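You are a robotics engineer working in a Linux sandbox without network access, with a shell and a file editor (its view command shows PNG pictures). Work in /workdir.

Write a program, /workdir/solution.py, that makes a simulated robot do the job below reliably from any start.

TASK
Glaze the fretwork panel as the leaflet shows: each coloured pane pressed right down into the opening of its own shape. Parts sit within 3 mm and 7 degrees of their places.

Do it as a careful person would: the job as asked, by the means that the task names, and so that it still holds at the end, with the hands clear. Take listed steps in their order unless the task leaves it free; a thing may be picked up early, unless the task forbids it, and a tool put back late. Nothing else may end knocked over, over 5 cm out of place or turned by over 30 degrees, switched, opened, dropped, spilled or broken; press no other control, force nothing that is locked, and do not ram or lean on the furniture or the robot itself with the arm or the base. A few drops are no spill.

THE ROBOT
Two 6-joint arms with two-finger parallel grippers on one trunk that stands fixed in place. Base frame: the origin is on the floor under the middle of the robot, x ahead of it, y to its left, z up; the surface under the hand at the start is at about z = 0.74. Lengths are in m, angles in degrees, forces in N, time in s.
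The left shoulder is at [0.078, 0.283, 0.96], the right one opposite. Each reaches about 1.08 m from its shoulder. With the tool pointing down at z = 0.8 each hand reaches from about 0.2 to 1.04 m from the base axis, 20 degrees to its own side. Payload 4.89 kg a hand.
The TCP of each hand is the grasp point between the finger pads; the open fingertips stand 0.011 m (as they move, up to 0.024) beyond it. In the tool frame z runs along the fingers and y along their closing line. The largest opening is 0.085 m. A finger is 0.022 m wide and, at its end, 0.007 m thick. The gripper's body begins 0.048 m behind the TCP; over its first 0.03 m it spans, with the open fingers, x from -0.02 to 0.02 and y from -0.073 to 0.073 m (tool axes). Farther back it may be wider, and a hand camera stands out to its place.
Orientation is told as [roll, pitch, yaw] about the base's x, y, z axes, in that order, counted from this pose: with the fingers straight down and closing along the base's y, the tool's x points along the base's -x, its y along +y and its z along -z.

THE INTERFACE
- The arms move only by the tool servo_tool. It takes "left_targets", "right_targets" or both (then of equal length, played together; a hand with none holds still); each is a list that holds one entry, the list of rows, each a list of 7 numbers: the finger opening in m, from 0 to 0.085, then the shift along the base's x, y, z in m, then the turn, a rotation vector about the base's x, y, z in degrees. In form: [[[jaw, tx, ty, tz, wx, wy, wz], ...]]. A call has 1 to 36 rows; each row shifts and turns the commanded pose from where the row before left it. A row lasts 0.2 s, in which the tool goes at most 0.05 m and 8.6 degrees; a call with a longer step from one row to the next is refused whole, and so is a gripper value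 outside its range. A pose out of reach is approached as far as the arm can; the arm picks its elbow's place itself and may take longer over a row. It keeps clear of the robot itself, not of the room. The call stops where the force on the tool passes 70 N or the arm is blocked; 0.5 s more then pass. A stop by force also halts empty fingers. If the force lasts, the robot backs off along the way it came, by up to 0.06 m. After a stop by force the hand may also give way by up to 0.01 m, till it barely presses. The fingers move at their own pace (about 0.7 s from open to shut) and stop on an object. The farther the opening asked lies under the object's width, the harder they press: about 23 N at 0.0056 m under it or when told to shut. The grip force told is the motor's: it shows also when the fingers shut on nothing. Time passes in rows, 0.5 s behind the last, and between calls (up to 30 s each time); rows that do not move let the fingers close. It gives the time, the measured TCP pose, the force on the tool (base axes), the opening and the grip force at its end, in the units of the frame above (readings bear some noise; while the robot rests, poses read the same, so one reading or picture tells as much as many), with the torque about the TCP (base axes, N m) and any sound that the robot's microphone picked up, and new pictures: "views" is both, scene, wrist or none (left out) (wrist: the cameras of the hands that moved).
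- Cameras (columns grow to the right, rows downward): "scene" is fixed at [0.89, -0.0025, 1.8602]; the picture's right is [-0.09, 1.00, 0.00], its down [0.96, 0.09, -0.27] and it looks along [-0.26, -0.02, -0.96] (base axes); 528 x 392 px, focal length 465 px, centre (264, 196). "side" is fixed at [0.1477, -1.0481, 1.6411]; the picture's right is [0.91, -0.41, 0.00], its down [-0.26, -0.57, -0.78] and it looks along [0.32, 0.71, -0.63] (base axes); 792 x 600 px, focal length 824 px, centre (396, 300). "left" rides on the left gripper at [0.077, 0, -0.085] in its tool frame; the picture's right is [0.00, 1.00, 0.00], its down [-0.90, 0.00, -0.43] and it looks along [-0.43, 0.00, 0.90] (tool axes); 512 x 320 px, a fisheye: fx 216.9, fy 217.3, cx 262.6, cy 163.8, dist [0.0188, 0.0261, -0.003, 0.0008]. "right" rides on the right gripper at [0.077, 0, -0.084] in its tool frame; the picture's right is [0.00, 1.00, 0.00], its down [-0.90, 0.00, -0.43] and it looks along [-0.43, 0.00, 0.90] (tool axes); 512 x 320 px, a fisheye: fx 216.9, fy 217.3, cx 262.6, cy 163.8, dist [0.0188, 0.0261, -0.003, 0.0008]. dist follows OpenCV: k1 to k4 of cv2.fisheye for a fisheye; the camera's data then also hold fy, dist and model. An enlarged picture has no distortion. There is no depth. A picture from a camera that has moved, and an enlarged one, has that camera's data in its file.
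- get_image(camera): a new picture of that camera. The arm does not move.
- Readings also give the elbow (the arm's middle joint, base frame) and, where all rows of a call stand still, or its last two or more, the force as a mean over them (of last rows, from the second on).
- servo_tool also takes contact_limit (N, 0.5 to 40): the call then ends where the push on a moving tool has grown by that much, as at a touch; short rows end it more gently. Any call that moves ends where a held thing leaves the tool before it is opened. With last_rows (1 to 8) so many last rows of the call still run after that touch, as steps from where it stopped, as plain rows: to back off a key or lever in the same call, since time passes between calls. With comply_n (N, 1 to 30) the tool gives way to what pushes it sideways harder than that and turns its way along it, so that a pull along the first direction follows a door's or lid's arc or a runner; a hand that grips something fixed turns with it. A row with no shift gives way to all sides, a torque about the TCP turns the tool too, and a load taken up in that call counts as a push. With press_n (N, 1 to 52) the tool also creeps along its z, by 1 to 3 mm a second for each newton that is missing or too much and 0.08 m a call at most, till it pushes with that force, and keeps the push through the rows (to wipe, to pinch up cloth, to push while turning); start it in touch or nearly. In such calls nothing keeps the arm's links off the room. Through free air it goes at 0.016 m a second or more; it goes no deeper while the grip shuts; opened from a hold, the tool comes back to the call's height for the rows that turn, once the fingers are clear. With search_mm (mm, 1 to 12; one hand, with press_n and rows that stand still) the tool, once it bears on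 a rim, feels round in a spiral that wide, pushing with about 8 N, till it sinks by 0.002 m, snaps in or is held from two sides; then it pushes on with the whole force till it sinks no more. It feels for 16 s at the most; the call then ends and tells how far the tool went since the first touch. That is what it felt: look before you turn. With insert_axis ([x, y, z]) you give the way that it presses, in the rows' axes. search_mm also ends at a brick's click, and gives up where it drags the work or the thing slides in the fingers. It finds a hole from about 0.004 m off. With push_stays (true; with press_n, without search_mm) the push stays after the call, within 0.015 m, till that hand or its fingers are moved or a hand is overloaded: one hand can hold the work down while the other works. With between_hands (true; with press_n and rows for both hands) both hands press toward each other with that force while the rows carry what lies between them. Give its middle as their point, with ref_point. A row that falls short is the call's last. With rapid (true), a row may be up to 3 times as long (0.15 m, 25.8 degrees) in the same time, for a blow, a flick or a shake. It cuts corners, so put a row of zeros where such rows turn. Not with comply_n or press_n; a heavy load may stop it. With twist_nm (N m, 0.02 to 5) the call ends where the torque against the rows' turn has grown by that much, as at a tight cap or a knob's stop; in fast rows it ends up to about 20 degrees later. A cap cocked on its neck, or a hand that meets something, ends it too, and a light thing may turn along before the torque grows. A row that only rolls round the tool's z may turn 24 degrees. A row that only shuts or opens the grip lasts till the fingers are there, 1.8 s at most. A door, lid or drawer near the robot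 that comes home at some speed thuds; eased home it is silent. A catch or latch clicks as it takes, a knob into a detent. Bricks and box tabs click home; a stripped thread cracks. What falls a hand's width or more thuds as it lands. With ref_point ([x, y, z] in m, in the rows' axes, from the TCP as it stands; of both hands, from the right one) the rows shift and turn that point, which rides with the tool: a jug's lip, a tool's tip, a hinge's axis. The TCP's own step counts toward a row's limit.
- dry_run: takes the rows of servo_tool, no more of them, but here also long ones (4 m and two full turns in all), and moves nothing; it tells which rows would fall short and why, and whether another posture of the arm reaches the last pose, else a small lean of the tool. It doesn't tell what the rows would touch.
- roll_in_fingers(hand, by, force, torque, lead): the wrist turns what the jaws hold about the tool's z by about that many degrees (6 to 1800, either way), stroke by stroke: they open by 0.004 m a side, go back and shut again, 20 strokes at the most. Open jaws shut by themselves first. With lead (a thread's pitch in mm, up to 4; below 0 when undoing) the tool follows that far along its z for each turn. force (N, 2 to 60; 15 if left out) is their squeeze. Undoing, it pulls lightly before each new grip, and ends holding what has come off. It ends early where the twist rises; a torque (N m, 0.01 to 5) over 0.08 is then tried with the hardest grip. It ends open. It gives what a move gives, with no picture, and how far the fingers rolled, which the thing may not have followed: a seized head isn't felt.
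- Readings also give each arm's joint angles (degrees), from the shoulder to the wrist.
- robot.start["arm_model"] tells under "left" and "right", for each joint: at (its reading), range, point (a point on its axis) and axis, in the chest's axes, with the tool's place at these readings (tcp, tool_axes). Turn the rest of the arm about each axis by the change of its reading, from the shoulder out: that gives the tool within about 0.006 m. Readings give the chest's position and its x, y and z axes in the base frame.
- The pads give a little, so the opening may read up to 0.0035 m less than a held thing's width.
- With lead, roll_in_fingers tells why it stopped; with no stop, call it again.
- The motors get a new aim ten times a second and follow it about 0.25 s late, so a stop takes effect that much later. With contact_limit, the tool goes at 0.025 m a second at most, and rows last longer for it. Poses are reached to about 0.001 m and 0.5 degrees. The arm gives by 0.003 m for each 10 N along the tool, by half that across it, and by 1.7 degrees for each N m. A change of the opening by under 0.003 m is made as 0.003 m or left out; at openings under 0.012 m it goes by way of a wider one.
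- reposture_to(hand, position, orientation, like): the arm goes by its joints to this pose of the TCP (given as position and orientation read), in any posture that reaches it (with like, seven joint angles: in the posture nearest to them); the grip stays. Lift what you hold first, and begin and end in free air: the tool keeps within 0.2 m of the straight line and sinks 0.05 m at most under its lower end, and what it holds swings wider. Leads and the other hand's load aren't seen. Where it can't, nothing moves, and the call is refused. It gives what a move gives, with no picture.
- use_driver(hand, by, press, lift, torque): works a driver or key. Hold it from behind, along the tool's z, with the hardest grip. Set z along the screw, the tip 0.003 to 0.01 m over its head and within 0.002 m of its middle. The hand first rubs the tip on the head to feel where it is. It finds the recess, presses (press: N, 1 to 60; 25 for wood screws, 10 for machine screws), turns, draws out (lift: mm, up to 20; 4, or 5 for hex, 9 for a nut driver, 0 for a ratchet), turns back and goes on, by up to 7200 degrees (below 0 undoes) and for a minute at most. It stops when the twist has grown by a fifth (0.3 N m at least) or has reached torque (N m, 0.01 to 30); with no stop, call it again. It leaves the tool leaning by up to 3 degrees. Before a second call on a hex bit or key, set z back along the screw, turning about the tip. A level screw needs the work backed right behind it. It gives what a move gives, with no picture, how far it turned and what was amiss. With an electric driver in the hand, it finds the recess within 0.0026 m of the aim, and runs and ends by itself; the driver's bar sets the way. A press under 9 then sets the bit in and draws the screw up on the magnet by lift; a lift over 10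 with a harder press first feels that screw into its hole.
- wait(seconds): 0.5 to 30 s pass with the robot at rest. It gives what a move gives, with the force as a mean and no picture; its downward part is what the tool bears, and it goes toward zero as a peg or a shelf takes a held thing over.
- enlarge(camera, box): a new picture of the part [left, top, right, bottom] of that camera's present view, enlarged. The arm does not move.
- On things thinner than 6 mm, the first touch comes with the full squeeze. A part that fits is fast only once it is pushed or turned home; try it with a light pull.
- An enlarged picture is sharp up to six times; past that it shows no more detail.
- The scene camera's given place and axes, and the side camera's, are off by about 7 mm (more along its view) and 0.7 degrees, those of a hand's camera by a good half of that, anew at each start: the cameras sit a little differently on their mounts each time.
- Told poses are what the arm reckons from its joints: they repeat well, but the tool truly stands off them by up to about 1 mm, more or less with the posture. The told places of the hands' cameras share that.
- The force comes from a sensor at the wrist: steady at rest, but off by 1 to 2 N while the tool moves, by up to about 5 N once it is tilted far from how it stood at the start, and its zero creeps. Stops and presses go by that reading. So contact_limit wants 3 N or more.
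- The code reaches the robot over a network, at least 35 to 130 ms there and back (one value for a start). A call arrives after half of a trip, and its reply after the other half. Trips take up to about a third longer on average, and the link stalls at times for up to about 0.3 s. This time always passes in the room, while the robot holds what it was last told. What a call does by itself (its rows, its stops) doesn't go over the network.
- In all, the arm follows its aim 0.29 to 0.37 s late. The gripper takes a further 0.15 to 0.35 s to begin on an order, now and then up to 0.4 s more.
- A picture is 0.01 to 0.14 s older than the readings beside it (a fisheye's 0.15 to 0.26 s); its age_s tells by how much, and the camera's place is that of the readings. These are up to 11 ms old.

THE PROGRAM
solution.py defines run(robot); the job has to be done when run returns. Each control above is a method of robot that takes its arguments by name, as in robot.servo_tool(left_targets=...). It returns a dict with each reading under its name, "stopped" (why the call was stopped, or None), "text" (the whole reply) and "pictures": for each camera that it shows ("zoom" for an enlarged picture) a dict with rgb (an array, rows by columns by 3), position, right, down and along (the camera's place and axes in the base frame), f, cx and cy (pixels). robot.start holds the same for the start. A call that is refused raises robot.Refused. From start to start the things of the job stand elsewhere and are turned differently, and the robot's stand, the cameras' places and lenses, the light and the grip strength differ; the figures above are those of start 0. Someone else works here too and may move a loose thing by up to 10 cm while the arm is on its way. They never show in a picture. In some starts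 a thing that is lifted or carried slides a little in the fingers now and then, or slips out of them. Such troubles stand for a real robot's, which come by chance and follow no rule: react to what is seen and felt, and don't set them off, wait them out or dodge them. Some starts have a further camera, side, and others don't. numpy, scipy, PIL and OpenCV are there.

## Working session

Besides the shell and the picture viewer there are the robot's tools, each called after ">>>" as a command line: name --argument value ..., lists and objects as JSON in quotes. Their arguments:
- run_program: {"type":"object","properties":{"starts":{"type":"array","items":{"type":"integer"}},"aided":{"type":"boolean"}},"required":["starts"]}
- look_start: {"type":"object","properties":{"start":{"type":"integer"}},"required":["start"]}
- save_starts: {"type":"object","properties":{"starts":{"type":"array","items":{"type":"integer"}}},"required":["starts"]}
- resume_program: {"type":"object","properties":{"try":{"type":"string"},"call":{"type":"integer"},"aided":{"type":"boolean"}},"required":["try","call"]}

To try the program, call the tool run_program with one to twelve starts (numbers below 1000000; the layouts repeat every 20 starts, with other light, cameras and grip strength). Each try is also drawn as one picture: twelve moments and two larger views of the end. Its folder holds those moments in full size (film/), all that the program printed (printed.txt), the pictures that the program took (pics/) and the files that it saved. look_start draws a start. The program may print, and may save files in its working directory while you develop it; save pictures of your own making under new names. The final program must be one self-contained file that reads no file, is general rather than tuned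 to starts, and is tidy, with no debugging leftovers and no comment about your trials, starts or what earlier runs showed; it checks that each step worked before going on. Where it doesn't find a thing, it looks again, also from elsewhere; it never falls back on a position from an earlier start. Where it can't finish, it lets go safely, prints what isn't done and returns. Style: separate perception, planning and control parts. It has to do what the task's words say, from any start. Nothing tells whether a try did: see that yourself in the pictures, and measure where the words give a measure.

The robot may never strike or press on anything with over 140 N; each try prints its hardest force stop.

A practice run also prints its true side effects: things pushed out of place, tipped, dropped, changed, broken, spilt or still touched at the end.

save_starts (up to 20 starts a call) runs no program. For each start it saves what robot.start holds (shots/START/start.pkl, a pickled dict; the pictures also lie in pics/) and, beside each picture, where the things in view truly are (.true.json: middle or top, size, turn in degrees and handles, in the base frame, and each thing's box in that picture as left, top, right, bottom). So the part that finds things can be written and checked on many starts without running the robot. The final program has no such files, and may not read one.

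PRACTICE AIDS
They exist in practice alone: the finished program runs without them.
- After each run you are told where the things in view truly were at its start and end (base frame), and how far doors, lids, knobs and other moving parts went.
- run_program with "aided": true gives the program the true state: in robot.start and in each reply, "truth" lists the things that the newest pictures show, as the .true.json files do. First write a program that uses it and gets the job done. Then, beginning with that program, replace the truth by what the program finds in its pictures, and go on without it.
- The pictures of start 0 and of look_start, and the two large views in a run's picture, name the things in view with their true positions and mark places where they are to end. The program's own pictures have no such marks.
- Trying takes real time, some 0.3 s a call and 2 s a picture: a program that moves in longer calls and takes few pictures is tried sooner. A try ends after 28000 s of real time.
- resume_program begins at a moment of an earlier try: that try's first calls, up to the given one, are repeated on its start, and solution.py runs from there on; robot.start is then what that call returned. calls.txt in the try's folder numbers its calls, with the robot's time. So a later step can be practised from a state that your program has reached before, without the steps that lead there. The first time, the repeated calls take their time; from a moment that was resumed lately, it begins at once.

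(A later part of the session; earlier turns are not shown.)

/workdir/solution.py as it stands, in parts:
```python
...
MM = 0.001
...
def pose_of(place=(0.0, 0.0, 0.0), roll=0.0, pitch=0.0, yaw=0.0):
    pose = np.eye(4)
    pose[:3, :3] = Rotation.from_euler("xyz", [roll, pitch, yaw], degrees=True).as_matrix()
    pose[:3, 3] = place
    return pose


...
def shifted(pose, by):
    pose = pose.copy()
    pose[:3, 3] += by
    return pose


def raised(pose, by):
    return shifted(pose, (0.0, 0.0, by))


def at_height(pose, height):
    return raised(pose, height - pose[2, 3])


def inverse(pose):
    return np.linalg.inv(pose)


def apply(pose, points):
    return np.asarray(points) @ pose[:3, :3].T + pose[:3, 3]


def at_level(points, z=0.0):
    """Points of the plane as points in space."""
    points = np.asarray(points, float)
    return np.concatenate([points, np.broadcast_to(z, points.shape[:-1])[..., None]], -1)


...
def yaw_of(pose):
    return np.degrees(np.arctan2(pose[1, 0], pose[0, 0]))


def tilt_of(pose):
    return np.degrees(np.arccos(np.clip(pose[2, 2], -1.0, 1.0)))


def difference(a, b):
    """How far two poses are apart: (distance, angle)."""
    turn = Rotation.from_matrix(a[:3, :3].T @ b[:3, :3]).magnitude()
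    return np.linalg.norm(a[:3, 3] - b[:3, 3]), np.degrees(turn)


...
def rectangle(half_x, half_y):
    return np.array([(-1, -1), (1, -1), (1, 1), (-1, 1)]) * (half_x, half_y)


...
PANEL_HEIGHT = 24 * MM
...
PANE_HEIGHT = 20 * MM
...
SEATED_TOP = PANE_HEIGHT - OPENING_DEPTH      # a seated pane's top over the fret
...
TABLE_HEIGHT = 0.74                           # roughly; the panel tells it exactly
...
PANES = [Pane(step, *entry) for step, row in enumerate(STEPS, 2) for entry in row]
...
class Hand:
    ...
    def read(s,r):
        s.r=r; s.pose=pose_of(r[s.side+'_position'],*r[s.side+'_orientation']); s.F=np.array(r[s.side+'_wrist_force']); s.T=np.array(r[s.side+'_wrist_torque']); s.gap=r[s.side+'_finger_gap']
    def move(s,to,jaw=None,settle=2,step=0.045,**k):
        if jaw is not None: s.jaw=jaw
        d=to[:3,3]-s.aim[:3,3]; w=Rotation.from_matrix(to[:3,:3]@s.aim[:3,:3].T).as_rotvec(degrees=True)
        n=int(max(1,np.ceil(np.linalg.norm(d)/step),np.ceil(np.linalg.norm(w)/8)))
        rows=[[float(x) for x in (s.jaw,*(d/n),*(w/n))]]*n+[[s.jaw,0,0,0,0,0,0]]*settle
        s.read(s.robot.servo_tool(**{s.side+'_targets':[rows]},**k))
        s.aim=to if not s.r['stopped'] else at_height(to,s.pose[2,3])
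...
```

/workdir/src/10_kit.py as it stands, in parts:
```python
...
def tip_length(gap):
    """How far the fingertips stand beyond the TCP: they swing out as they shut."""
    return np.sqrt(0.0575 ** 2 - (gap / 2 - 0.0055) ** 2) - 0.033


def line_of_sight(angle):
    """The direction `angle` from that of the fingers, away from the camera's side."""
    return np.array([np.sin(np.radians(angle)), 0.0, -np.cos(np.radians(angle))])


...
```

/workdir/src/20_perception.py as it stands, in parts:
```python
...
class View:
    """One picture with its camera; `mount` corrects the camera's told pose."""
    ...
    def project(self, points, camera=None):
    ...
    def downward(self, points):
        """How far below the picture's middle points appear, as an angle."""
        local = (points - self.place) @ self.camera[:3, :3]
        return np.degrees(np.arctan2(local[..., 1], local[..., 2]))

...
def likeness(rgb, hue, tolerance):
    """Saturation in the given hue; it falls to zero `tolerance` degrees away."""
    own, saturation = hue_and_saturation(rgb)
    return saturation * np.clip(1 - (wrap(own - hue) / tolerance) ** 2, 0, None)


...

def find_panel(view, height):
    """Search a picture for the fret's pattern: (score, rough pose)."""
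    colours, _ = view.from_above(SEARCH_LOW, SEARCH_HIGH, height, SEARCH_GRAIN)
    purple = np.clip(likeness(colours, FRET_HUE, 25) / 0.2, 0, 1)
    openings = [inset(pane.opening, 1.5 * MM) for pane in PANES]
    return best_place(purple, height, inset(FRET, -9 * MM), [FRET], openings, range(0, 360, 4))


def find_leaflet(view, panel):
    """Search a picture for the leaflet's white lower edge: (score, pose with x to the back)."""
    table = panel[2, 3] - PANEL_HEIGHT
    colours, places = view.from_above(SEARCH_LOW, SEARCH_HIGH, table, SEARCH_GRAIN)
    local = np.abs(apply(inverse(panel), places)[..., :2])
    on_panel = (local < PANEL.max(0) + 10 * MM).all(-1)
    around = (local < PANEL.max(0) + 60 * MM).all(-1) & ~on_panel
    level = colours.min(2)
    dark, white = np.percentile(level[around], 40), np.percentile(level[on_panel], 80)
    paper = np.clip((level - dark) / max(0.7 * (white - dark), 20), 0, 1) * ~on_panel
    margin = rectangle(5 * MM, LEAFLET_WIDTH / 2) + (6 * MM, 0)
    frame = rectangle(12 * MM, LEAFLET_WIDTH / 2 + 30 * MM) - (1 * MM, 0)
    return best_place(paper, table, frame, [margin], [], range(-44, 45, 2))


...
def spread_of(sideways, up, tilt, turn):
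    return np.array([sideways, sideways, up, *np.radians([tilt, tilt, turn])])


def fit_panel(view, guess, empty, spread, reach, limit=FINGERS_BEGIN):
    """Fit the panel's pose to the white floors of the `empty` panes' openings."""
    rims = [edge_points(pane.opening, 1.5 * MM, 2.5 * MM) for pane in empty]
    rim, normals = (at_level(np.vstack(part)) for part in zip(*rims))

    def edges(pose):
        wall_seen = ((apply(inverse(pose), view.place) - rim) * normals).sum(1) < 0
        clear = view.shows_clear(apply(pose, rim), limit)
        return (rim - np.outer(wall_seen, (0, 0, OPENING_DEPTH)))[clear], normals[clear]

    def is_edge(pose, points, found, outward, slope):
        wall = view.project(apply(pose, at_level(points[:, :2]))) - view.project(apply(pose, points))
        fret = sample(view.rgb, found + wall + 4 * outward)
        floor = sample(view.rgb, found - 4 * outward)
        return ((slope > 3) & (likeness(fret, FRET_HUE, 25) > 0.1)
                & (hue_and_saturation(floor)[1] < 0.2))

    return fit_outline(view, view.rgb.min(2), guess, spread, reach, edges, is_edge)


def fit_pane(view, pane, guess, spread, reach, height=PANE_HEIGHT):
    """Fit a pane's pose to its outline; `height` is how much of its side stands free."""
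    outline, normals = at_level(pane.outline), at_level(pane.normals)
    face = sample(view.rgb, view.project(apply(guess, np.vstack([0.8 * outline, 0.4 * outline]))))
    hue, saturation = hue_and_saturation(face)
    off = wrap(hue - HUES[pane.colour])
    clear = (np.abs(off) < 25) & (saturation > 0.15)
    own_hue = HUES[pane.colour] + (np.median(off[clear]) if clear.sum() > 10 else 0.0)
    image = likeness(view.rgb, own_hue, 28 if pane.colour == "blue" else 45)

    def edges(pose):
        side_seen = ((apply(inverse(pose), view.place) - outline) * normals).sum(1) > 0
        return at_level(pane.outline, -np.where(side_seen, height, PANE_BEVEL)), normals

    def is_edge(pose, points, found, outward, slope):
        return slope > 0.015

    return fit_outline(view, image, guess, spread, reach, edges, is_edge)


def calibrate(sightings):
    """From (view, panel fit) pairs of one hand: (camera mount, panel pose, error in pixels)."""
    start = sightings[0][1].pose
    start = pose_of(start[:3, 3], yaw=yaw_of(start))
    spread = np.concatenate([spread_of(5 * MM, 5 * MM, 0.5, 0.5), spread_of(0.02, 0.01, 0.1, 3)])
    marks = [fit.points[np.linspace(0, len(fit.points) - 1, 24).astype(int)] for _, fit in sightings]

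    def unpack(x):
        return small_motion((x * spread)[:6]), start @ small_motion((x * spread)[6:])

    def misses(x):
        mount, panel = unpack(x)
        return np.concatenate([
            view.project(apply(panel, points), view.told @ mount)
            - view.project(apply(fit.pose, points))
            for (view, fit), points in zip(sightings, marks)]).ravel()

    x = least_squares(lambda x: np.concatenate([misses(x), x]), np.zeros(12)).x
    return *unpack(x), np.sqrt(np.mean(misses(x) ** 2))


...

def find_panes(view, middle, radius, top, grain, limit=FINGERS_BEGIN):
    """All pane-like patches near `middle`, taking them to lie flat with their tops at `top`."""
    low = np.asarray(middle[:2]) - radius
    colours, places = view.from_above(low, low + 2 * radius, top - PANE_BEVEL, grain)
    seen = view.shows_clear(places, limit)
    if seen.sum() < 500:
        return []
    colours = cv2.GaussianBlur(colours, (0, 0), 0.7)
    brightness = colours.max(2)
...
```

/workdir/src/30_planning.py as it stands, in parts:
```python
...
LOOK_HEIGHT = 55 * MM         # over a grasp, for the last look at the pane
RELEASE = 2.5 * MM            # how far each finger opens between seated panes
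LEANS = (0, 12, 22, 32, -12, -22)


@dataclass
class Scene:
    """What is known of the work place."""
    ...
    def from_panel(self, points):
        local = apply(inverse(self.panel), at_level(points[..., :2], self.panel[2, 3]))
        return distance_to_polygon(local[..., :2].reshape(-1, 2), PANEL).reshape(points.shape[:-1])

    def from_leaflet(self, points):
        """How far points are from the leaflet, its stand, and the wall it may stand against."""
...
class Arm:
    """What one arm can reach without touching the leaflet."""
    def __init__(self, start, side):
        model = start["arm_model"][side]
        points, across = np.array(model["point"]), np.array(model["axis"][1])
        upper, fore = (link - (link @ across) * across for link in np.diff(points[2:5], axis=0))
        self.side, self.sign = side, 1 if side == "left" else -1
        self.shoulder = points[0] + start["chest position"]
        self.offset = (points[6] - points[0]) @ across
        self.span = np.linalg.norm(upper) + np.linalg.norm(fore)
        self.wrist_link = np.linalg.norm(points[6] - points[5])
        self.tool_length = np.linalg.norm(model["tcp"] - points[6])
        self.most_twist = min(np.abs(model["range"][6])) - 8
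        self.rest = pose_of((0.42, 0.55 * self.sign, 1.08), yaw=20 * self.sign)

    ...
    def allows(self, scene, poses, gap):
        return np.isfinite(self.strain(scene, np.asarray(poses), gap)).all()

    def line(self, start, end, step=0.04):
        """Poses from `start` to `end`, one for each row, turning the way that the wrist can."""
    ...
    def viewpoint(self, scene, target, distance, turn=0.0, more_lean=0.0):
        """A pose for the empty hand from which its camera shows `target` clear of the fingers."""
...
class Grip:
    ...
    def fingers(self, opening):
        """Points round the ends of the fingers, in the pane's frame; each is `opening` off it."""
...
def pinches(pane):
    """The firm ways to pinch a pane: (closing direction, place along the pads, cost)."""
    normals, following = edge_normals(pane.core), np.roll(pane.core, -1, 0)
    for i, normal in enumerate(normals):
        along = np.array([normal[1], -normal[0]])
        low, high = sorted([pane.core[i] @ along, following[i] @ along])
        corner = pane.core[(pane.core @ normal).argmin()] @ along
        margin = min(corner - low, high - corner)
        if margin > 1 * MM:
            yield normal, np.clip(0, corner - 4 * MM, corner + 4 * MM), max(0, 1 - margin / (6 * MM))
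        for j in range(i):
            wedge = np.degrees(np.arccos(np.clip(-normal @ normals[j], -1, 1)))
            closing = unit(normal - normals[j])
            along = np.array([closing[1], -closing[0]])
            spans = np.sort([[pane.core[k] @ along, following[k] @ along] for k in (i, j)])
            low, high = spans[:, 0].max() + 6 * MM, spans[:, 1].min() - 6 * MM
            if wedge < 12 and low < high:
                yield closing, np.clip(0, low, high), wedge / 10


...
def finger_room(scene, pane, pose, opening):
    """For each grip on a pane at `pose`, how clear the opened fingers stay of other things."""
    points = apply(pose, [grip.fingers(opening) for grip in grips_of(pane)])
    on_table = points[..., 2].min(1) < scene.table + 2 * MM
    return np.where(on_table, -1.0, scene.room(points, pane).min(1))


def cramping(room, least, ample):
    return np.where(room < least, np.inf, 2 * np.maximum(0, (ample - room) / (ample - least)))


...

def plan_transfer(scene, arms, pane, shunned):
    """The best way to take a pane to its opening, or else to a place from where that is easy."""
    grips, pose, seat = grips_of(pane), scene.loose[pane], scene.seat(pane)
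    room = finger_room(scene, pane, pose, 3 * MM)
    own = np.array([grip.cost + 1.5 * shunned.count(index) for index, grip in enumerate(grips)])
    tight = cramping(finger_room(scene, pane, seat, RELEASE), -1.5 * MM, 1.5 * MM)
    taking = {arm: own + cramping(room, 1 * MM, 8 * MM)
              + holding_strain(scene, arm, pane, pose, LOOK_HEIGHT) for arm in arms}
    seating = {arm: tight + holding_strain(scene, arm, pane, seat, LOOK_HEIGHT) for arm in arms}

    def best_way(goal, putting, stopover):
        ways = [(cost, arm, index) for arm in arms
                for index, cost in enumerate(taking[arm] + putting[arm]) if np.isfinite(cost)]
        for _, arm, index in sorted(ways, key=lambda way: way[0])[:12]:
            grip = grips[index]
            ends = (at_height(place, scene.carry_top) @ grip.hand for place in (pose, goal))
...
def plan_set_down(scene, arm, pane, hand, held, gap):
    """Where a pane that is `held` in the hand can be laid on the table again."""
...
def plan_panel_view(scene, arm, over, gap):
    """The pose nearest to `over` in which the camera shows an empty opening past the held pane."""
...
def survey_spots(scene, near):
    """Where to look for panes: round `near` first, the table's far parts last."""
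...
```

```bash
cd /workdir; python - <<'E'
s=open('src/30_planning.py').read()
s=s.replace('''            if wedge < 12 and low < high:
                yield closing, np.clip(0, low, high), wedge / 10
''','''            if wedge < 26 and low < high:
                yield closing, np.clip(0, low, high), wedge / 10 + MAKESHIFT * (wedge > 12)
''')
s=s.replace('''LEANS = (0, 12, 22, 32, -12, -22)
''','''LEANS = (0, 12, 22, 32, -12, -22)
MAKESHIFT = 10.0              # the cost of a grip that is only good to fetch a pane nearer
''')
s=s.replace('''    tight = cramping(finger_room(scene, pane, seat, RELEASE), -1.5 * MM, 1.5 * MM)
''','''    tight = cramping(finger_room(scene, pane, seat, RELEASE), -1.5 * MM, 1.5 * MM)
    tight[[grip.cost > MAKESHIFT for grip in grips]] = np.inf
''')
open('src/30_planning.py','w').write(s)
E
cat > src/40_control.py <<'E'
# ======================================================================================
# Control
# ======================================================================================

class Setback(Exception):
    """A step didn't work out."""


class Hand:
    """Moves one hand, and keeps its latest readings."""

    def __init__(self, robot, side):
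        self.robot, self.side = robot, side
        self.arm = Arm(robot.start, side)
        self.mount = np.eye(4)
        self.jaw = WIDEST
        self.note(robot.start)
        self.lens = View(robot.start["pictures"][side])
        self.camera_in_hand = inverse(self.pose) @ self.lens.told

    def note(self, reply):
        self.pose = pose_of(reply[f"{self.side}_position"], *reply[f"{self.side}_orientation"])
        self.gap = reply[f"{self.side}_finger_gap"]

    @property
    def holding(self):
        return self.jaw == 0.0 and self.gap > 12 * MM

    def follow(self, poses, rest=1, **options):
        """Go through poses, one in each row, and rest for some rows; returns why it stopped early."""
        stages = [self.pose, *poses]
        stages += stages[-1:] * rest
        rows = []
        for before, after in zip(stages, stages[1:]):
            turn = Rotation.from_matrix(after[:3, :3] @ before[:3, :3].T).as_rotvec(degrees=True)
            rows.append([float(value) for value in (self.jaw, *(after - before)[:3, 3], *turn)])
        for first in range(0, len(rows), 36):
            reply = self.robot.servo_tool(**{f"{self.side}_targets": [rows[first:first + 36]]}, **options)
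            self.note(reply)
            if reply["stopped"]:
                return reply["stopped"]
        return None

    def travel(self, poses, rest=2):
        stopped = self.follow(poses, rest)
        if stopped:
            raise Setback(stopped)
        distance, angle = difference(self.pose, poses[-1])
        if distance > 8 * MM or angle > 4:
            raise Setback(f"the {self.side} hand didn't get where it was sent")

    def rise(self, by, rest=1):
        self.travel(self.arm.line(self.pose, raised(self.pose, by), 0.02), rest)

    def settle_at(self, pose):
        """Go a short way, and take out what is left of the error."""
        self.travel(self.arm.line(self.pose, pose, 0.01))
        for _ in range(3):
            if np.abs(pose - self.pose)[:2, 3].max() < 0.7 * MM and difference(self.pose, pose)[1] < 0.7:
                break
            self.travel([pose], rest=1)

    def feel_down(self, depth, force, step=2 * MM):
        """Go straight down till something pushes back; returns whether it did."""
        poses = self.arm.line(self.pose, raised(self.pose, -depth), step)
        return self.follow(poses, contact_limit=force) is not None

    def set_jaw(self, opening):
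        self.jaw = opening
        self.follow([], rest=5)

    def glance(self):
        """The camera's whole picture."""
        return View(self.robot.get_image(camera=self.side)["pictures"][self.side], self.mount)

    def look_at(self, points):
        """An enlarged picture that takes in the points."""
        pixels = self.lens.project(points, self.pose @ self.camera_in_hand)
        size = np.array(self.lens.rgb.shape[1::-1])
        first, last = np.maximum(self.lens.centre - 175, 0), np.minimum(self.lens.centre + 175, size)
        low = np.clip(pixels.min(0), first, last - 40)
        high = np.clip(pixels.max(0), low + 40, last)
        reply = self.robot.enlarge(camera=self.side, box=[int(value) for value in (*low, *high)])
        return View(reply["pictures"]["zoom"], self.mount)


E
cat > src/50_job.py <<'E'
# ======================================================================================
# The job
# ======================================================================================

def around(pose, half_x, half_y=None):
    return apply(pose, at_level(rectangle(half_x, half_y or half_x)))


def about_pane(pane, pose, margin):
    """Points a margin beyond a pane's top and foot."""
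    rim = pane.outline + margin * pane.normals
    return apply(pose, np.vstack([at_level(rim), at_level(rim, -PANE_HEIGHT)]))


class Glazier:
    def __init__(self, robot):
        self.robot = robot
        self.hands = {side: Hand(robot, side) for side in ("right", "left")}
        self.scene = None
        self.load = None          # (hand, pane, the pane's pose in the hand's frame)

    # ---- Getting about ---------------------------------------------------------------

    def go(self, hand, pose, rest=2):
        for other in self.hands.values():
            if other is not hand:
                self.park(other)
        route = hand.arm.route(self.scene, hand.pose, pose, hand.gap if hand.holding else hand.jaw)
        if route is None:
            raise Setback(f"there is no clear way for the {hand.side} hand")
        hand.travel(route, rest)

    def park(self, hand):
        if difference(hand.pose, hand.arm.rest)[0] > 0.02:
            route = hand.arm.route(self.scene, hand.pose, hand.arm.rest, hand.jaw)
            hand.travel(route or hand.arm.line(hand.pose, hand.arm.rest), rest=0)

    def hand_for(self, place):
        return self.hands["left" if place[1] > 0 else "right"]

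    def turn_to(self, hand, target, distance, turn=0.0, more_lean=0.0):
        """Bring the hand's camera to bear on a place; returns whether it could."""
        pose = hand.arm.viewpoint(self.scene, target, distance, turn, more_lean)
        if pose is None or hand.arm.route(self.scene, hand.pose, pose, WIDEST) is None:
            return False
        hand.jaw = WIDEST
        self.go(hand, pose, rest=3)
        return True

    # ---- Finding things --------------------------------------------------------------

    def get_bearings(self):
        height = TABLE_HEIGHT + PANEL_HEIGHT
        finds = [find_panel(View(picture), height) for picture in self.robot.start["pictures"].values()]
        self.scene = Scene(max(finds, key=lambda find: find[0])[1])
        self.spot_panel()
        self.spot_leaflet()
        for hand in self.hands.values():
            self.calibrate(hand)
        self.spot_leaflet()
        self.search(PANES, self.scene.panel[:2, 3] + (0.07, 0.36))

    def spot_panel(self):
        scene = self.scene
        places = [scene.panel[:2, 3], *product((0.55, 0.8), (0.0, -0.3, 0.3))]
        for place in places:
            hand = self.hand_for(place)
            if self.turn_to(hand, np.array([*place, scene.table]), 0.45):
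                score, panel = find_panel(hand.glance(), scene.panel[2, 3])
                if score > 0.45:
                    scene.panel = panel
                    return
        raise Setback("the panel is nowhere to be seen")

    def spot_leaflet(self):
        scene = self.scene
        for offset in ((0.12, 0.0), (0.2, 0.1), (0.2, -0.1), (0.3, 0.0)):
            target = np.array([*scene.panel[:2, 3] + offset, scene.table])
            hand = self.hand_for(target)
            if self.turn_to(hand, target, 0.45):
                score, leaflet = find_leaflet(hand.glance(), scene.panel)
                if score > 0.7:
                    scene.leaflet = leaflet
                    return
        raise Setback("the leaflet is nowhere to be seen")

    def calibrate(self, hand):
        """See the panel from several sides, which tells how the camera sits on its mount."""
        scene = self.scene
        for distance in (0.27, 0.31, 0.35):
            sightings, hand.mount = [], np.eye(4)
            for turn, more_lean in ((-80, 6), (0, 0), (0, 20), (80, 6)):
                if self.turn_to(hand, scene.panel[:3, 3], distance, turn, more_lean):
                    view = hand.look_at(around(scene.panel, 0.13, 0.11))
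                    guess = find_panel(view, scene.panel[2, 3])[1]
                    fit = fit_panel(view, guess, PANES, spread_of(0.01, 0.01, 2, 3), 6 * MM)
                    if fit.share > 0.6:
                        sightings.append((view, fit))
            if len(sightings) >= 3:
                mount, panel, error = calibrate(sightings)
                if error < 0.6:
                    hand.mount, scene.panel = mount, pose_of(panel[:3, 3], yaw=yaw_of(panel))
                    return
            self.spot_panel()
        raise Setback(f"the {hand.side} camera gives no steady measure of the panel")

    def look_over(self, spot, turn=0.0, more_lean=0.0):
        """Note the panes that lie flat on the table round a spot."""
        scene, hand = self.scene, self.hand_for(spot)
        if not self.turn_to(hand, spot, 0.42, turn, more_lean):
            return
        view = hand.look_at(around(pose_of(spot, yaw=yaw_of(hand.pose)), 0.17, 0.26))
        for blob in find_panes(view, spot, 0.33, scene.lying_top, 1 * MM):
            place = blob.pose[:3, 3]
            sight = place + np.outer(np.linspace(0, 1, 30), view.place - place)
            if (blob.whole and blob.misfit < 1.1 * MM and scene.from_panel(place) > 10 * MM
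                    and scene.from_leaflet(sight).min() > 0):
                scene.loose[blob.pane] = blob.pose
                scene.on_table.append(place[:2])
                if blob.pane in scene.seated:
                    scene.seated.remove(blob.pane)

    def search(self, wanted, near):
        """Look over the table, then again from another side, till the panes are all seen."""
        for turn, more_lean in ((0, 0), (50, 18)):
            for spot in survey_spots(self.scene, near):
                self.look_over(spot, turn, more_lean)
                if all(pane in self.scene.loose for pane in wanted):
                    return

    def check_panel(self, hand):
        """Measure the panel anew by its empty openings, past the pane that the hand holds."""
        scene = self.scene
        _, pane, held = self.load
        ahead = apply(hand.pose, CAMERA + 0.15 * line_of_sight(5.0))
        view = hand.look_at(around(pose_of(ahead, yaw=yaw_of(hand.pose)), 0.05, 0.075))
        limit = min(FINGERS_BEGIN, view.downward(about_pane(pane, hand.pose @ held, 2 * MM)).min())
        fit = fit_panel(view, scene.panel, scene.empty, spread_of(4 * MM, 0.5 * MM, 0.05, 1), 6 * MM, limit)
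        if fit.share < 0.55:
            raise Setback("the panel isn't where it was")
        scene.panel = pose_of((*fit.pose[:2, 3], scene.panel[2, 3]), yaw=yaw_of(fit.pose))

    def check_load(self):
        """Measure how the pane sits between the fingers."""
        hand, pane, held = self.load
        guess = hand.pose @ held
        view = hand.look_at(about_pane(pane, guess, 12 * MM))
        fit = fit_held_pane(view, pane, guess, hand.pose, tip_length(hand.gap))
        if fit.share < 0.55:
            raise Setback("the pane can't be made out between the fingers")
        self.load = hand, pane, inverse(hand.pose) @ fit.pose

    # ---- Handling a pane -------------------------------------------------------------

    def pick(self, pane, transfer):
        """Take a pane up; returns False if it lay otherwise than the plan had it."""
        scene, hand, grip = self.scene, self.hands[transfer.arm.side], transfer.grip
        expected = scene.loose[pane]
        hand.jaw = WIDEST
        self.go(hand, raised(expected @ grip.hand, LOOK_HEIGHT), rest=3)
        view = hand.look_at(about_pane(pane, expected, 15 * MM))
        fit = fit_pane(view, pane, expected, spread_of(4 * MM, 0.3 * MM, 0.1, 4), 6 * MM, on_table=True)
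        if fit.share < 0.6:
            del scene.loose[pane]
            raise Setback("it isn't where it was")
        scene.loose[pane] = fit.pose
        distance, angle = difference(expected, fit.pose)
        if distance > 4 * MM or angle > 5:
            return False
        grasp = fit.pose @ grip.hand
        hand.jaw = transfer.jaw
        hand.travel(hand.arm.line(hand.pose, raised(grasp, 0.03), 0.01), rest=2)
        if hand.follow(hand.arm.line(hand.pose, grasp, 4 * MM), contact_limit=5):
            raise Setback("the fingers met something on their way down")
        hand.set_jaw(0.0)
        if abs(hand.gap - grip.width) > 4 * MM:
            raise Setback("the fingers didn't shut on it")
        self.load = hand, pane, inverse(hand.pose) @ fit.pose
        hand.rise(scene.carry_top - fit.pose[2, 3])
        del scene.loose[pane]
        return True

    def let_go(self, hand, opening):
        hand.set_jaw(min(WIDEST, hand.gap + 2 * opening))
        self.load = None
        hand.rise(LOOK_HEIGHT - 10 * MM)

    def lay_down(self, goal):
        hand, pane, held = self.load
        scene = self.scene
        self.go(hand, at_height(goal, scene.carry_top) @ inverse(held))
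        hand.feel_down(scene.carry_top - goal[2, 3] + 15 * MM, force=5, step=3 * MM)
        place = hand.pose @ held
        scene.loose[pane] = pose_of((*place[:2, 3], scene.lying_top), yaw=yaw_of(place))
        self.let_go(hand, 5 * MM)

    def insert(self):
        """Lower the held pane into its opening and let go of it."""
        scene = self.scene
        hand, pane, held = self.load
        over = at_height(scene.seat(pane), scene.carry_top) @ inverse(held)
        self.go(hand, plan_panel_view(scene, hand.arm, over, hand.gap), rest=3)
        self.check_panel(hand)
        seat = scene.seat(pane)
        for nudge in ((0, 0), (0, 0), (2, 0), (-2, 0), (0, 2), (0, -2)):
            self.go(hand, at_height(seat, scene.carry_top) @ inverse(self.load[2]), rest=3)
            self.check_load()
            held = self.load[2]
            goal = shifted(seat, (*np.array(nudge) * MM, 0)) @ inverse(held)
            if not hand.arm.allows(scene, goal, hand.gap):
                raise Setback("it has slid too far in the fingers")
            hand.settle_at(raised(goal, SEATED_TOP + 12 * MM))
            hand.feel_down(hand.pose[2, 3] - goal[2, 3] + 8 * MM, force=10)
            if not hand.holding:
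                raise Setback("it left the fingers over its opening")
            if hand.pose[2, 3] - goal[2, 3] < 2.5 * MM:
                self.let_go(hand, RELEASE)
                return
            hand.rise(scene.carry_top - (hand.pose @ held)[2, 3])
        raise Setback("it won't go into its opening")

    def press(self, hand, pane):
        """Press a pane home with the shut fingers, and see that it lies right down in its place."""
        scene = self.scene
        seat = scene.seat(pane)
        hand.set_jaw(0.0)
        tips = apply(hand.pose, at_level(rectangle(PAD_WIDTH / 2 - 2 * MM, PAD_THICKNESS), -tip_length(0.0)))
        lowest = tips[tips[:, 2] < tips[:, 2].min() + 1.5 * MM].mean(0)
        touching = shifted(hand.pose, seat[:3, 3] - lowest)
        hand.travel(hand.arm.line(hand.pose, raised(touching, 8 * MM), 0.01), rest=1)
        met = hand.feel_down(28 * MM, force=30)
        proud = hand.pose[2, 3] - touching[2, 3]
        hand.rise(15 * MM, rest=0)
        hand.jaw = WIDEST
        hand.rise(LOOK_HEIGHT - 25 * MM, rest=4)
        if not met or abs(proud) > 2.5 * MM:
            raise Setback(f"the fingers found its top {proud / MM:.0f} mm over its place")
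        view = hand.look_at(about_pane(pane, seat, 15 * MM))
        if not is_seated(view, pane, seat):
            raise Setback("it doesn't lie in its opening")
        scene.seated.append(pane)

    def recover(self, pane):
        """After a setback: put down what is held, and bring the hands up clear."""
        scene = self.scene
        for hand in self.hands.values():
            hand.follow([], rest=4)
            if self.load and self.load[0] is hand and hand.holding:
                held = self.load[2]
                hand.rise(max(0.0, scene.carry_top - (hand.pose @ held)[2, 3]))
                goal = plan_set_down(scene, hand.arm, pane, hand.pose, held, hand.gap)
                if goal is not None:
                    self.lay_down(goal)
                    continue
                hand.feel_down(0.1, force=5)
            if hand.holding:
                hand.set_jaw(min(WIDEST, hand.gap + 2 * RELEASE))
            if hand.pose[2, 3] < scene.carry_top + 0.02:
                hand.rise(scene.carry_top + 0.03 - hand.pose[2, 3])
        self.load = None

    def glaze(self, pane):
        """Get one pane into its opening, in as many goes as it takes within reason."""
        scene, shunned = self.scene, []
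        arms = [hand.arm for hand in self.hands.values()]
        last_place = scene.loose.get(pane, scene.panel)[:2, 3]
        for _ in range(10):
            transfer = None
            try:
                if pane not in scene.loose:
                    self.search([pane], last_place)
                if pane not in scene.loose:
                    print(f"The {pane.name} is nowhere to be seen.")
                    return
                transfer = plan_transfer(scene, arms, pane, shunned)
                if transfer is None:
                    print(f"There is no way to take the {pane.name}.")
                    return
                if not self.pick(pane, transfer):
                    continue
                if transfer.stopover is not None:
                    self.lay_down(transfer.stopover)
                    continue
                self.insert()
                self.press(self.hands[transfer.arm.side], pane)
                return
            except Setback as setback:
                print(f"The {pane.name}: {setback}.")
                if transfer:
                    last_place = self.hands[transfer.arm.side].pose[:2, 3]
                self.recover(pane)
                scene.loose.pop(pane, None)

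    def withdraw(self):
        for hand in self.hands.values():
            self.park(hand)


def run(robot):
    glazier = Glazier(robot)
    glazier.get_bearings()
    for pane in PANES:
        glazier.glaze(pane)
    glazier.withdraw()
    missing = [pane.name for pane in glazier.scene.empty]
    print("Not done: " + ", ".join(missing) if missing else "All panes are in place.")
E
python - <<'E'
s=open('/workdir/src/20_perception.py').read()
s=s.replace('''def fit_pane(view, pane, guess, spread, reach, height=PANE_HEIGHT):''','''def fit_pane(view, pane, guess, spread, reach, height=PANE_HEIGHT, on_table=False):''')
s=s.replace('''    image = likeness(view.rgb, own_hue, 28 if pane.colour == "blue" else 45)
''','''    image = likeness(view.rgb, own_hue, 28 if pane.colour == "blue" else 45)
    if on_table:    # where glare washes the colour out, the pane is brighter than the table
        image = image + 0.6 * view.rgb.min(2) / 255
''')
s=s.replace('''def calibrate(sightings):''','''def fit_held_pane(view, pane, guess, hand, tips):
    """Fit a held pane, which may have slid along the pads or swung round their closing line."""
    steady = fit_pane(view, pane, guess, spread_of(3 * MM, 0.4 * MM, 0.2, 3), 5 * MM)
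    loose = spread_of(5 * MM, 5 * MM, 8, 4)
    slid = fit_pane(view, pane, steady.pose, loose, 4 * MM)
    if slid.share < 0.75:
        pivot = hand @ pose_of((0, 0, 5 * MM - tips))
        for x, z, pitch in product((-8 * MM, 0, 8 * MM), (0, -6 * MM), (-24, -12, 0, 12, 24)):
            start = pivot @ pose_of((x, 0, z), pitch=pitch) @ inverse(pivot) @ guess
            slid = max(slid, fit_pane(view, pane, start, loose, 7 * MM), key=lambda fit: fit.share)
    change = inverse(steady.pose) @ slid.pose
    has_slid = abs(change[2, 3]) > 2.5 * MM or tilt_of(change) > 4 or slid.share > steady.share + 0.15
    return slid if has_slid and slid.share > steady.share else steady


def is_seated(view, pane, seat):
    fit = fit_pane(view, pane, seat, spread_of(2 * MM, 0.3 * MM, 0.1, 3), 4 * MM, SEATED_TOP)
    distance, angle = difference(fit.pose, seat)
    return fit.share > 0.45 and distance < 2.5 * MM and angle < 5


def calibrate(sightings):''')
open('/workdir/src/20_perception.py','w').write(s)
E
cat > dev/trace.py <<'E'


# ---- dev tracing ----
_log = open("trace.txt", "w")
_count = [0]
def _say(*a):
    print(*a, file=_log, flush=True)
def _p(T):
    return "(%.4f %.4f %.4f y%.1f t%.1f)" % (*T[:3, 3], yaw_of(T), tilt_of(T))
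def _wrap_fit(name):
    inner = globals()[name]
    def outer(view, *a, **k):
        r = inner(view, *a, **k)
        guess = [x for x in a if isinstance(x, np.ndarray) and x.shape == (4, 4)][0]
        d = inverse(guess) @ r.pose
        _say("   ", name, "pic", getattr(view, "n", None), "share %.2f n %d" % (r.share, len(r.points)), _p(r.pose), "moved", np.round(d[:3, 3] * 1000, 1), "%.1f %.1f" % (yaw_of(d), tilt_of(d)))
        return r
    globals()[name] = outer
for _n in ("fit_pane", "fit_panel", "fit_held_pane"):
    _wrap_fit(_n)
def _wrap_plain(name, show):
    inner = globals()[name]
    def outer(*a, **k):
        r = inner(*a, **k)
        _say("   ", name, show(r))
        return r
    globals()[name] = outer
_wrap_plain("find_panel", lambda r: "%.2f %s" % (r[0], _p(r[1])))
_wrap_plain("find_leaflet", lambda r: "%.2f %s" % (r[0], _p(r[1])))
_wrap_plain("calibrate", lambda r: "%s %s %.2f" % (np.round(r[0][:3, 3] * 1000, 1), _p(r[1]), r[2]))
_wrap_plain("find_panes", lambda r: [(PANES.index(b.pane), round(float(b.misfit) * 1000, 2), *np.round(b.pose[:2, 3], 3).tolist()) + (() if b.whole else ("cut",)) for b in r])
_wrap_plain("plan_transfer", lambda r: r and (r.arm.side, "w %.4f jaw %.4f cost %.1f" % (r.grip.width, r.jaw, r.grip.cost), _p(r.grip.hand), r.stopover is not None and _p(r.stopover)))
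def _wrap_method(cls, name):
    inner = getattr(cls, name)
    def outer(self, *a, **k):
        _say(" ", name, *[x.name + " #%d" % PANES.index(x) for x in a if isinstance(x, Pane)])
        try:
            return inner(self, *a, **k)
        except Setback as e:
            _say("  SETBACK in", name, e)
            raise
    setattr(cls, name, outer)
for _n in ("glaze", "pick", "insert", "press", "recover", "search", "lay_down", "calibrate", "look_over"):
    _wrap_method(Glazier, _n)
class _Robot:
    def __init__(self, robot):
        self.robot, self.start = robot, robot.start
    def __getattr__(self, name):
        f = getattr(self.robot, name)
        if name == "Refused":
            return f
        def call(**k):
            r = f(**k)
            _count[0] += 1
            if name == "servo_tool":
                s = "left" if "left_targets" in k else "right"
                extra = [l[:160] for l in r["text"].split("\n") if not l.startswith(("left", "right", "chest", "time"))]
                _say("      call", _count[0], s[0], "rows", len(k[s + "_targets"][0]), "cl", k.get("contact_limit"), "t", r["time"], r[s + "_position"], r[s + "_orientation"], "F", r[s + "_wrist_force"], "gap", r[s + "_finger_gap"], *extra)
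            else:
                _say("      call", _count[0], name, k)
            return r
        return call
_run = run
def run(robot):
    _run(_Robot(robot))
E
cat > build.sh <<'E'
#!/bin/bash
cd /workdir
cat src/[0-9]*.py > solution.py
[ "$1" = dev ] && cat dev/trace.py >> solution.py
python -c "import ast;ast.parse(open('solution.py').read())" && wc -l solution.py
E
chmod +x build.sh; ./build.sh dev
```

```text
1377 solution.py
```

>>> run_program --starts '[0]'

```text
start 0: the program crashed; ended at 8 s after 4 calls; force stops 0; side effects: none; picture: runs/008_start0/film.png
truly, at the start (base frame, m): fretwork panel middle [0.745, -0.043, 0.752], turned -91.0 degrees; blue pane middle [0.726, -0.262, 0.75], turned -144.0 degrees; yellow pane middle [0.803, -0.374, 0.75], turned 90.0 degrees; teal pane middle [0.527, -0.315, 0.75], turned -52.0 degrees; pink pane middle [0.667, 0.321, 0.75], turned -77.0 degrees; teal pane middle [0.695, -0.36, 0.75], turned -84.0 degrees; pink pane middle [0.682, 0.434, 0.75], turned 84.0 degrees; blue pane middle [0.842, -0.262, 0.75], turned -14.0 degrees; yellow pane middle [0.581, -0.49, 0.75], turned 165.0 degrees; yellow pane middle [0.547, 0.192, 0.75], turned -104.0 degrees; blue pane middle [0.645, 0.21, 0.75], turned -88.0 degrees; pink pane middle [0.903, 0.25, 0.75], turned -94.0 degrees; teal pane middle [0.817, 0.229, 0.75], turned 179.0 degrees; pink pane middle [0.698, -0.496, 0.75], turned -29.0 degrees; teal pane middle [0.811, 0.354, 0.75], turned 155.0 degrees; yellow pane middle [0.723, 0.174, 0.75], turned -107.0 degrees
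truly, at the end (base frame, m): fretwork panel middle [0.745, -0.043, 0.752], turned -91.0 degrees; blue pane middle [0.726, -0.262, 0.75], turned -144.0 degrees; yellow pane middle [0.803, -0.374, 0.75], turned 90.0 degrees; teal pane middle [0.527, -0.315, 0.75], turned -52.0 degrees; pink pane middle [0.667, 0.321, 0.75], turned -77.0 degrees; teal pane middle [0.695, -0.36, 0.75], turned -84.0 degrees; pink pane middle [0.682, 0.434, 0.75], turned 84.0 degrees; blue pane middle [0.842, -0.262, 0.75], turned -14.0 degrees; yellow pane middle [0.581, -0.49, 0.75], turned 165.0 degrees; yellow pane middle [0.547, 0.192, 0.75], turned -104.0 degrees; blue pane middle [0.645, 0.21, 0.75], turned -88.0 degrees; pink pane middle [0.903, 0.25, 0.75], turned -94.0 degrees; teal pane middle [0.817, 0.229, 0.75], turned 179.0 degrees; pink pane middle [0.698, -0.496, 0.75], turned -29.0 degrees; teal pane middle [0.811, 0.354, 0.75], turned 155.0 degrees; yellow pane middle [0.723, 0.174, 0.75], turned -107.0 degrees
Traceback (most recent call last):
  File "solution.py", line 1377, in run
    _run(_Robot(robot))
    ~~~~^^^^^^^^^^^^^^^
  File "solution.py", line 1307, in run
    glazier.get_bearings()
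    ~~~~~~~~~~~~~~~~~~~~^^
  File "solution.py", line 1063, in get_bearings
    self.spot_leaflet()
    ~~~~~~~~~~~~~~~~~^^
  File "solution.py", line 1086, in spot_leaflet
    if self.turn_to(hand, target, 0.45):
       ~~~~~~~~~~~~^^^^^^^^^^^^^^^^^^^^
  File "solution.py", line 1053, in turn_to
    self.go(hand, pose, rest=3)
    ~~~~~~~^^^^^^^^^^^^^^^^^^^^
  File "solution.py", line 1037, in go
    hand.travel(route, rest)
    ~~~~~~~~~~~^^^^^^^^^^^^^
  File "solution.py", line 970, in travel
    raise Setback(f"the {self.side} hand didn't get where it was sent")
<run_path>.Setback: the right hand didn't get where it was sent
```

```bash
cd /workdir; cat runs/008_start0/trace.txt; cat runs/008_start0/calls.txt | cut -c1-400; wc -l src/*
```

```text
    find_panel 0.85 (0.7420 -0.0410 0.7630 y-92.0 t0.0)
    find_panel 0.76 (0.7450 -0.0440 0.7630 y-90.5 t0.0)
    find_panel 0.63 (0.7480 -0.0410 0.7630 y-91.0 t0.0)
    find_panel 0.79 (0.7480 -0.0380 0.7630 y-91.5 t0.0)
      call 1 l rows 6 cl None t 4.1 [0.4199, 0.5494, 1.0797] [0.0, 0.1, 19.9] F [0.4, -0.2, 0.0] gap 0.0853
      call 2 r rows 9 cl None t 6.7 [0.7557, -0.0368, 1.1009] [0.0, 0.0, 19.3] F [-0.6, -0.6, -0.1] gap 0.0853
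      call 3 get_image {'camera': 'right'}
    find_panel 0.85 (0.7480 -0.0440 0.7630 y-91.0 t0.0)
      call 4 r rows 7 cl None t 8.3 [0.8019, -0.0381, 1.0998] [0.0, -0.3, 18.2] F [-0.5, -0.1, -0.3] gap 0.0853
1 4.1 s servo_tool
2 6.7 s servo_tool
3 6.7 s get_image
4 8.3 s servo_tool
  234 src/10_kit.py
  349 src/20_perception.py
  337 src/30_planning.py
   86 src/40_control.py
  306 src/50_job.py
 1312 total
```

```bash
cd /workdir; python - <<'E'
s=open('src/30_planning.py').read()
s=s.replace('''np.linalg.norm(points[6] - points[5])''','''abs((points[6] - points[5]) @ model["axis"][5])''').replace('''np.linalg.norm(model["tcp"] - points[6])''','''abs((model["tcp"] - points[5]) @ model["axis"][6])''')
open('src/30_planning.py','w').write(s)
s=open('dev/trace.py').read()
s=s.replace('''if not l.startswith(("left", "right", "chest", "time"))''','''if not l.startswith(("left_", "right_", "chest", "time"))''')
open('dev/trace.py','w').write(s)
E
python dev/plan_test.py; ./build.sh dev
```

```text
[2, 2, 4, 2, 4, 4, 6, 3, 3, 6, 4, 5, 4, 4, 4, 5]
0 -- r l r+12 l+12 l l l r r l r l r r r 0.5
1 -- l l r+12 l l l l r r l r l r r l 0.5
2 -- r l+22 r r+22 l+22 l l r r l r r r r-12 r 0.4
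3 -- l l r+22 l l l l r r l r l r r r 0.5
4 -- l l r l l l l r r l r l r r r 0.5
5 -- r l+22 r+12 r-12 l+22 l r r r l r r r r r 0.5
6 -- l+32 l-22 r>l+12 l+32 l+22 l l r r l r-12 l r r+22 r 0.6
7 -- r l+12 r+12 r+22 l+22 l l r r l r r r r r 0.5
8 -- l l r l l l l r r l r l r r l 0.5
9 -- l l r>l l l l l r r l r l r r r 0.5
10 -- r l r l l-12 l l r r l r l r r r 0.4
11 -- r l+32 r l+12 l l+12 r r r l r l r r r 0.5
12 -- l l r l l l l r r l r r r r r 0.5
13 -- l l r l l l l r r l r l r r r 0.5
14 -- l+12 l r+22 l+12 l l l r r l r l r r+22 r 0.5
15 -- l l r r l l l r r l r l r r r 0.5
16 -- r l r r+12 l l l r r l r l r r r 0.5
17 -- r l r l+12 l l l r r l r l r r r 0.5
18 -- r l+22 r r+22 l+12 l l r r l r r r r+12 r 0.5
19 -- l+22 l+12 r+22 l+22 l+12 l l r r l r l r r r 0.4
1377 solution.py
```

>>> run_program --starts '[0,6]'

```text
start 0: the program ran to its end; ended at 1014 s after 520 calls; force stops 0; side effects: none; picture: runs/009_start0/film.png
truly, at the start (base frame, m): fretwork panel middle [0.745, -0.043, 0.752], turned -91.0 degrees; blue pane middle [0.726, -0.262, 0.75], turned -144.0 degrees; yellow pane middle [0.803, -0.374, 0.75], turned 90.0 degrees; teal pane middle [0.527, -0.315, 0.75], turned -52.0 degrees; pink pane middle [0.667, 0.321, 0.75], turned -77.0 degrees; teal pane middle [0.695, -0.36, 0.75], turned -84.0 degrees; pink pane middle [0.682, 0.434, 0.75], turned 84.0 degrees; blue pane middle [0.842, -0.262, 0.75], turned -14.0 degrees; yellow pane middle [0.581, -0.49, 0.75], turned 165.0 degrees; yellow pane middle [0.547, 0.192, 0.75], turned -104.0 degrees; blue pane middle [0.645, 0.21, 0.75], turned -88.0 degrees; pink pane middle [0.903, 0.25, 0.75], turned -94.0 degrees; teal pane middle [0.817, 0.229,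 0.75], turned 179.0 degrees; pink pane middle [0.698, -0.496, 0.75], turned -29.0 degrees; teal pane middle [0.811, 0.354, 0.75], turned 155.0 degrees; yellow pane middle [0.723, 0.174, 0.75], turned -107.0 degrees
truly, at the end (base frame, m): fretwork panel middle [0.745, -0.043, 0.752], turned -91.0 degrees; blue pane middle [0.665, 0.059, 0.766], turned -91.0 degrees; yellow pane middle [0.664, -0.022, 0.766], turned -91.0 degrees; teal pane middle [0.657, -0.102, 0.766], turned -91.0 degrees; pink pane middle [0.654, -0.161, 0.766], turned -92.0 degrees; teal pane middle [0.72, 0.059, 0.766], turned -91.0 degrees; pink pane middle [0.719, -0.025, 0.766], turned -91.0 degrees; blue pane middle [0.721, -0.098, 0.766], turned -91.0 degrees; yellow pane middle [0.715, -0.157, 0.766], turned -91.0 degrees; yellow pane middle [0.791, 0.061, 0.766], turned -91.0 degrees; blue pane middle [0.767, -0.008, 0.766], turned -91.0 degrees; pink pane middle [0.778, -0.086, 0.766], turned -91.0 degrees; teal pane middle [0.777, -0.159, 0.766], turned -91.0 degrees; pink pane middle [0.834, 0.072, 0.766], turned -91.0 degrees; teal pane middle [0.828, 0.004, 0.766], turned -91.0 degrees; yellow pane middle [0.822, -0.066, 0.766], turned -92.0 degrees
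The yellow pane of step 2: it doesn't lie in its opening.
The yellow pane of step 2 is nowhere to be seen.
The yellow pane of step 3: it doesn't lie in its opening.
The yellow pane of step 3 is nowhere to be seen.
The yellow pane of step 4: stopped in row 4 (right hand): the held thing left the tool; the commanded pose is now the measured one.
The teal pane of step 4: stopped in row 5 (right hand): the held thing left the tool; the commanded pose is now the measured one.
Not done: yellow pane of step 2, yellow pane of step 3

start 6: the program ran to its end; ended at 1063 s after 524 calls; force stops 0; side effects: none; picture: runs/009_start6/film.png
truly, at the start (base frame, m): fretwork panel middle [0.856, -0.003, 0.752], turned -92.0 degrees; blue pane middle [0.825, -0.214, 0.75], turned -148.0 degrees; yellow pane middle [1.022, -0.281, 0.75], turned -78.0 degrees; teal pane middle [0.695, -0.283, 0.75], turned -120.0 degrees; pink pane middle [0.715, 0.363, 0.75], turned -70.0 degrees; teal pane middle [0.841, -0.323, 0.75], turned -89.0 degrees; pink pane middle [0.737, 0.456, 0.75], turned -66.0 degrees; blue pane middle [0.946, -0.218, 0.75], turned -4.0 degrees; yellow pane middle [0.692, -0.397, 0.75], turned -108.0 degrees; yellow pane middle [0.661, 0.127, 0.75], turned -74.0 degrees; blue pane middle [0.831, 0.329, 0.75], turned -55.0 degrees; pink pane middle [0.942, 0.321, 0.75], turned -104.0 degrees; teal pane middle [0.947, 0.215, 0.75], turned -145.0 degrees; pink pane middle [0.93, -0.37, 0.75], turned -26.0 degrees; teal pane middle [0.87, 0.433, 0.75], turned -102.0 degrees; yellow pane middle [0.828, 0.221, 0.75], turned -129.0 degrees
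truly, at the end (base frame, m): fretwork panel middle [0.856, -0.003, 0.752], turned -92.0 degrees; blue pane middle [0.776, 0.1, 0.766], turned -92.0 degrees; yellow pane middle [0.774, 0.019, 0.766], turned -92.0 degrees; teal pane middle [0.769, -0.06, 0.766], turned -92.0 degrees; pink pane middle [0.763, -0.12, 0.766], turned -92.0 degrees; teal pane middle [0.831, 0.1, 0.766], turned -92.0 degrees; pink pane middle [0.83, 0.015, 0.766], turned -91.0 degrees; blue pane middle [0.83, -0.058, 0.766], turned -92.0 degrees; yellow pane middle [0.824, -0.117, 0.766], turned -92.0 degrees; yellow pane middle [0.904, 0.102, 0.766], turned -92.0 degrees; blue pane middle [0.878, 0.034, 0.766], turned -92.0 degrees; pink pane middle [0.889, -0.046, 0.766], turned -93.0 degrees; teal pane middle [0.887, -0.119, 0.766], turned -92.0 degrees; pink pane middle [0.946, 0.111, 0.766], turned -92.0 degrees; teal pane middle [0.939, 0.045, 0.766], turned -92.0 degrees; yellow pane middle [0.934, -0.027, 0.766], turned -92.0 degrees
The pink pane of step 2: the fingers didn't shut on it.
The yellow pane of step 3: it doesn't lie in its opening.
The yellow pane of step 3 is nowhere to be seen.
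The teal pane of step 5: stopped in row 5 (right hand): the held thing left the tool; the commanded pose is now the measured one.
The yellow pane of step 5: the panel isn't where it was.
The blue pane of step 5: the panel isn't where it was.
Not done: yellow pane of step 3
```

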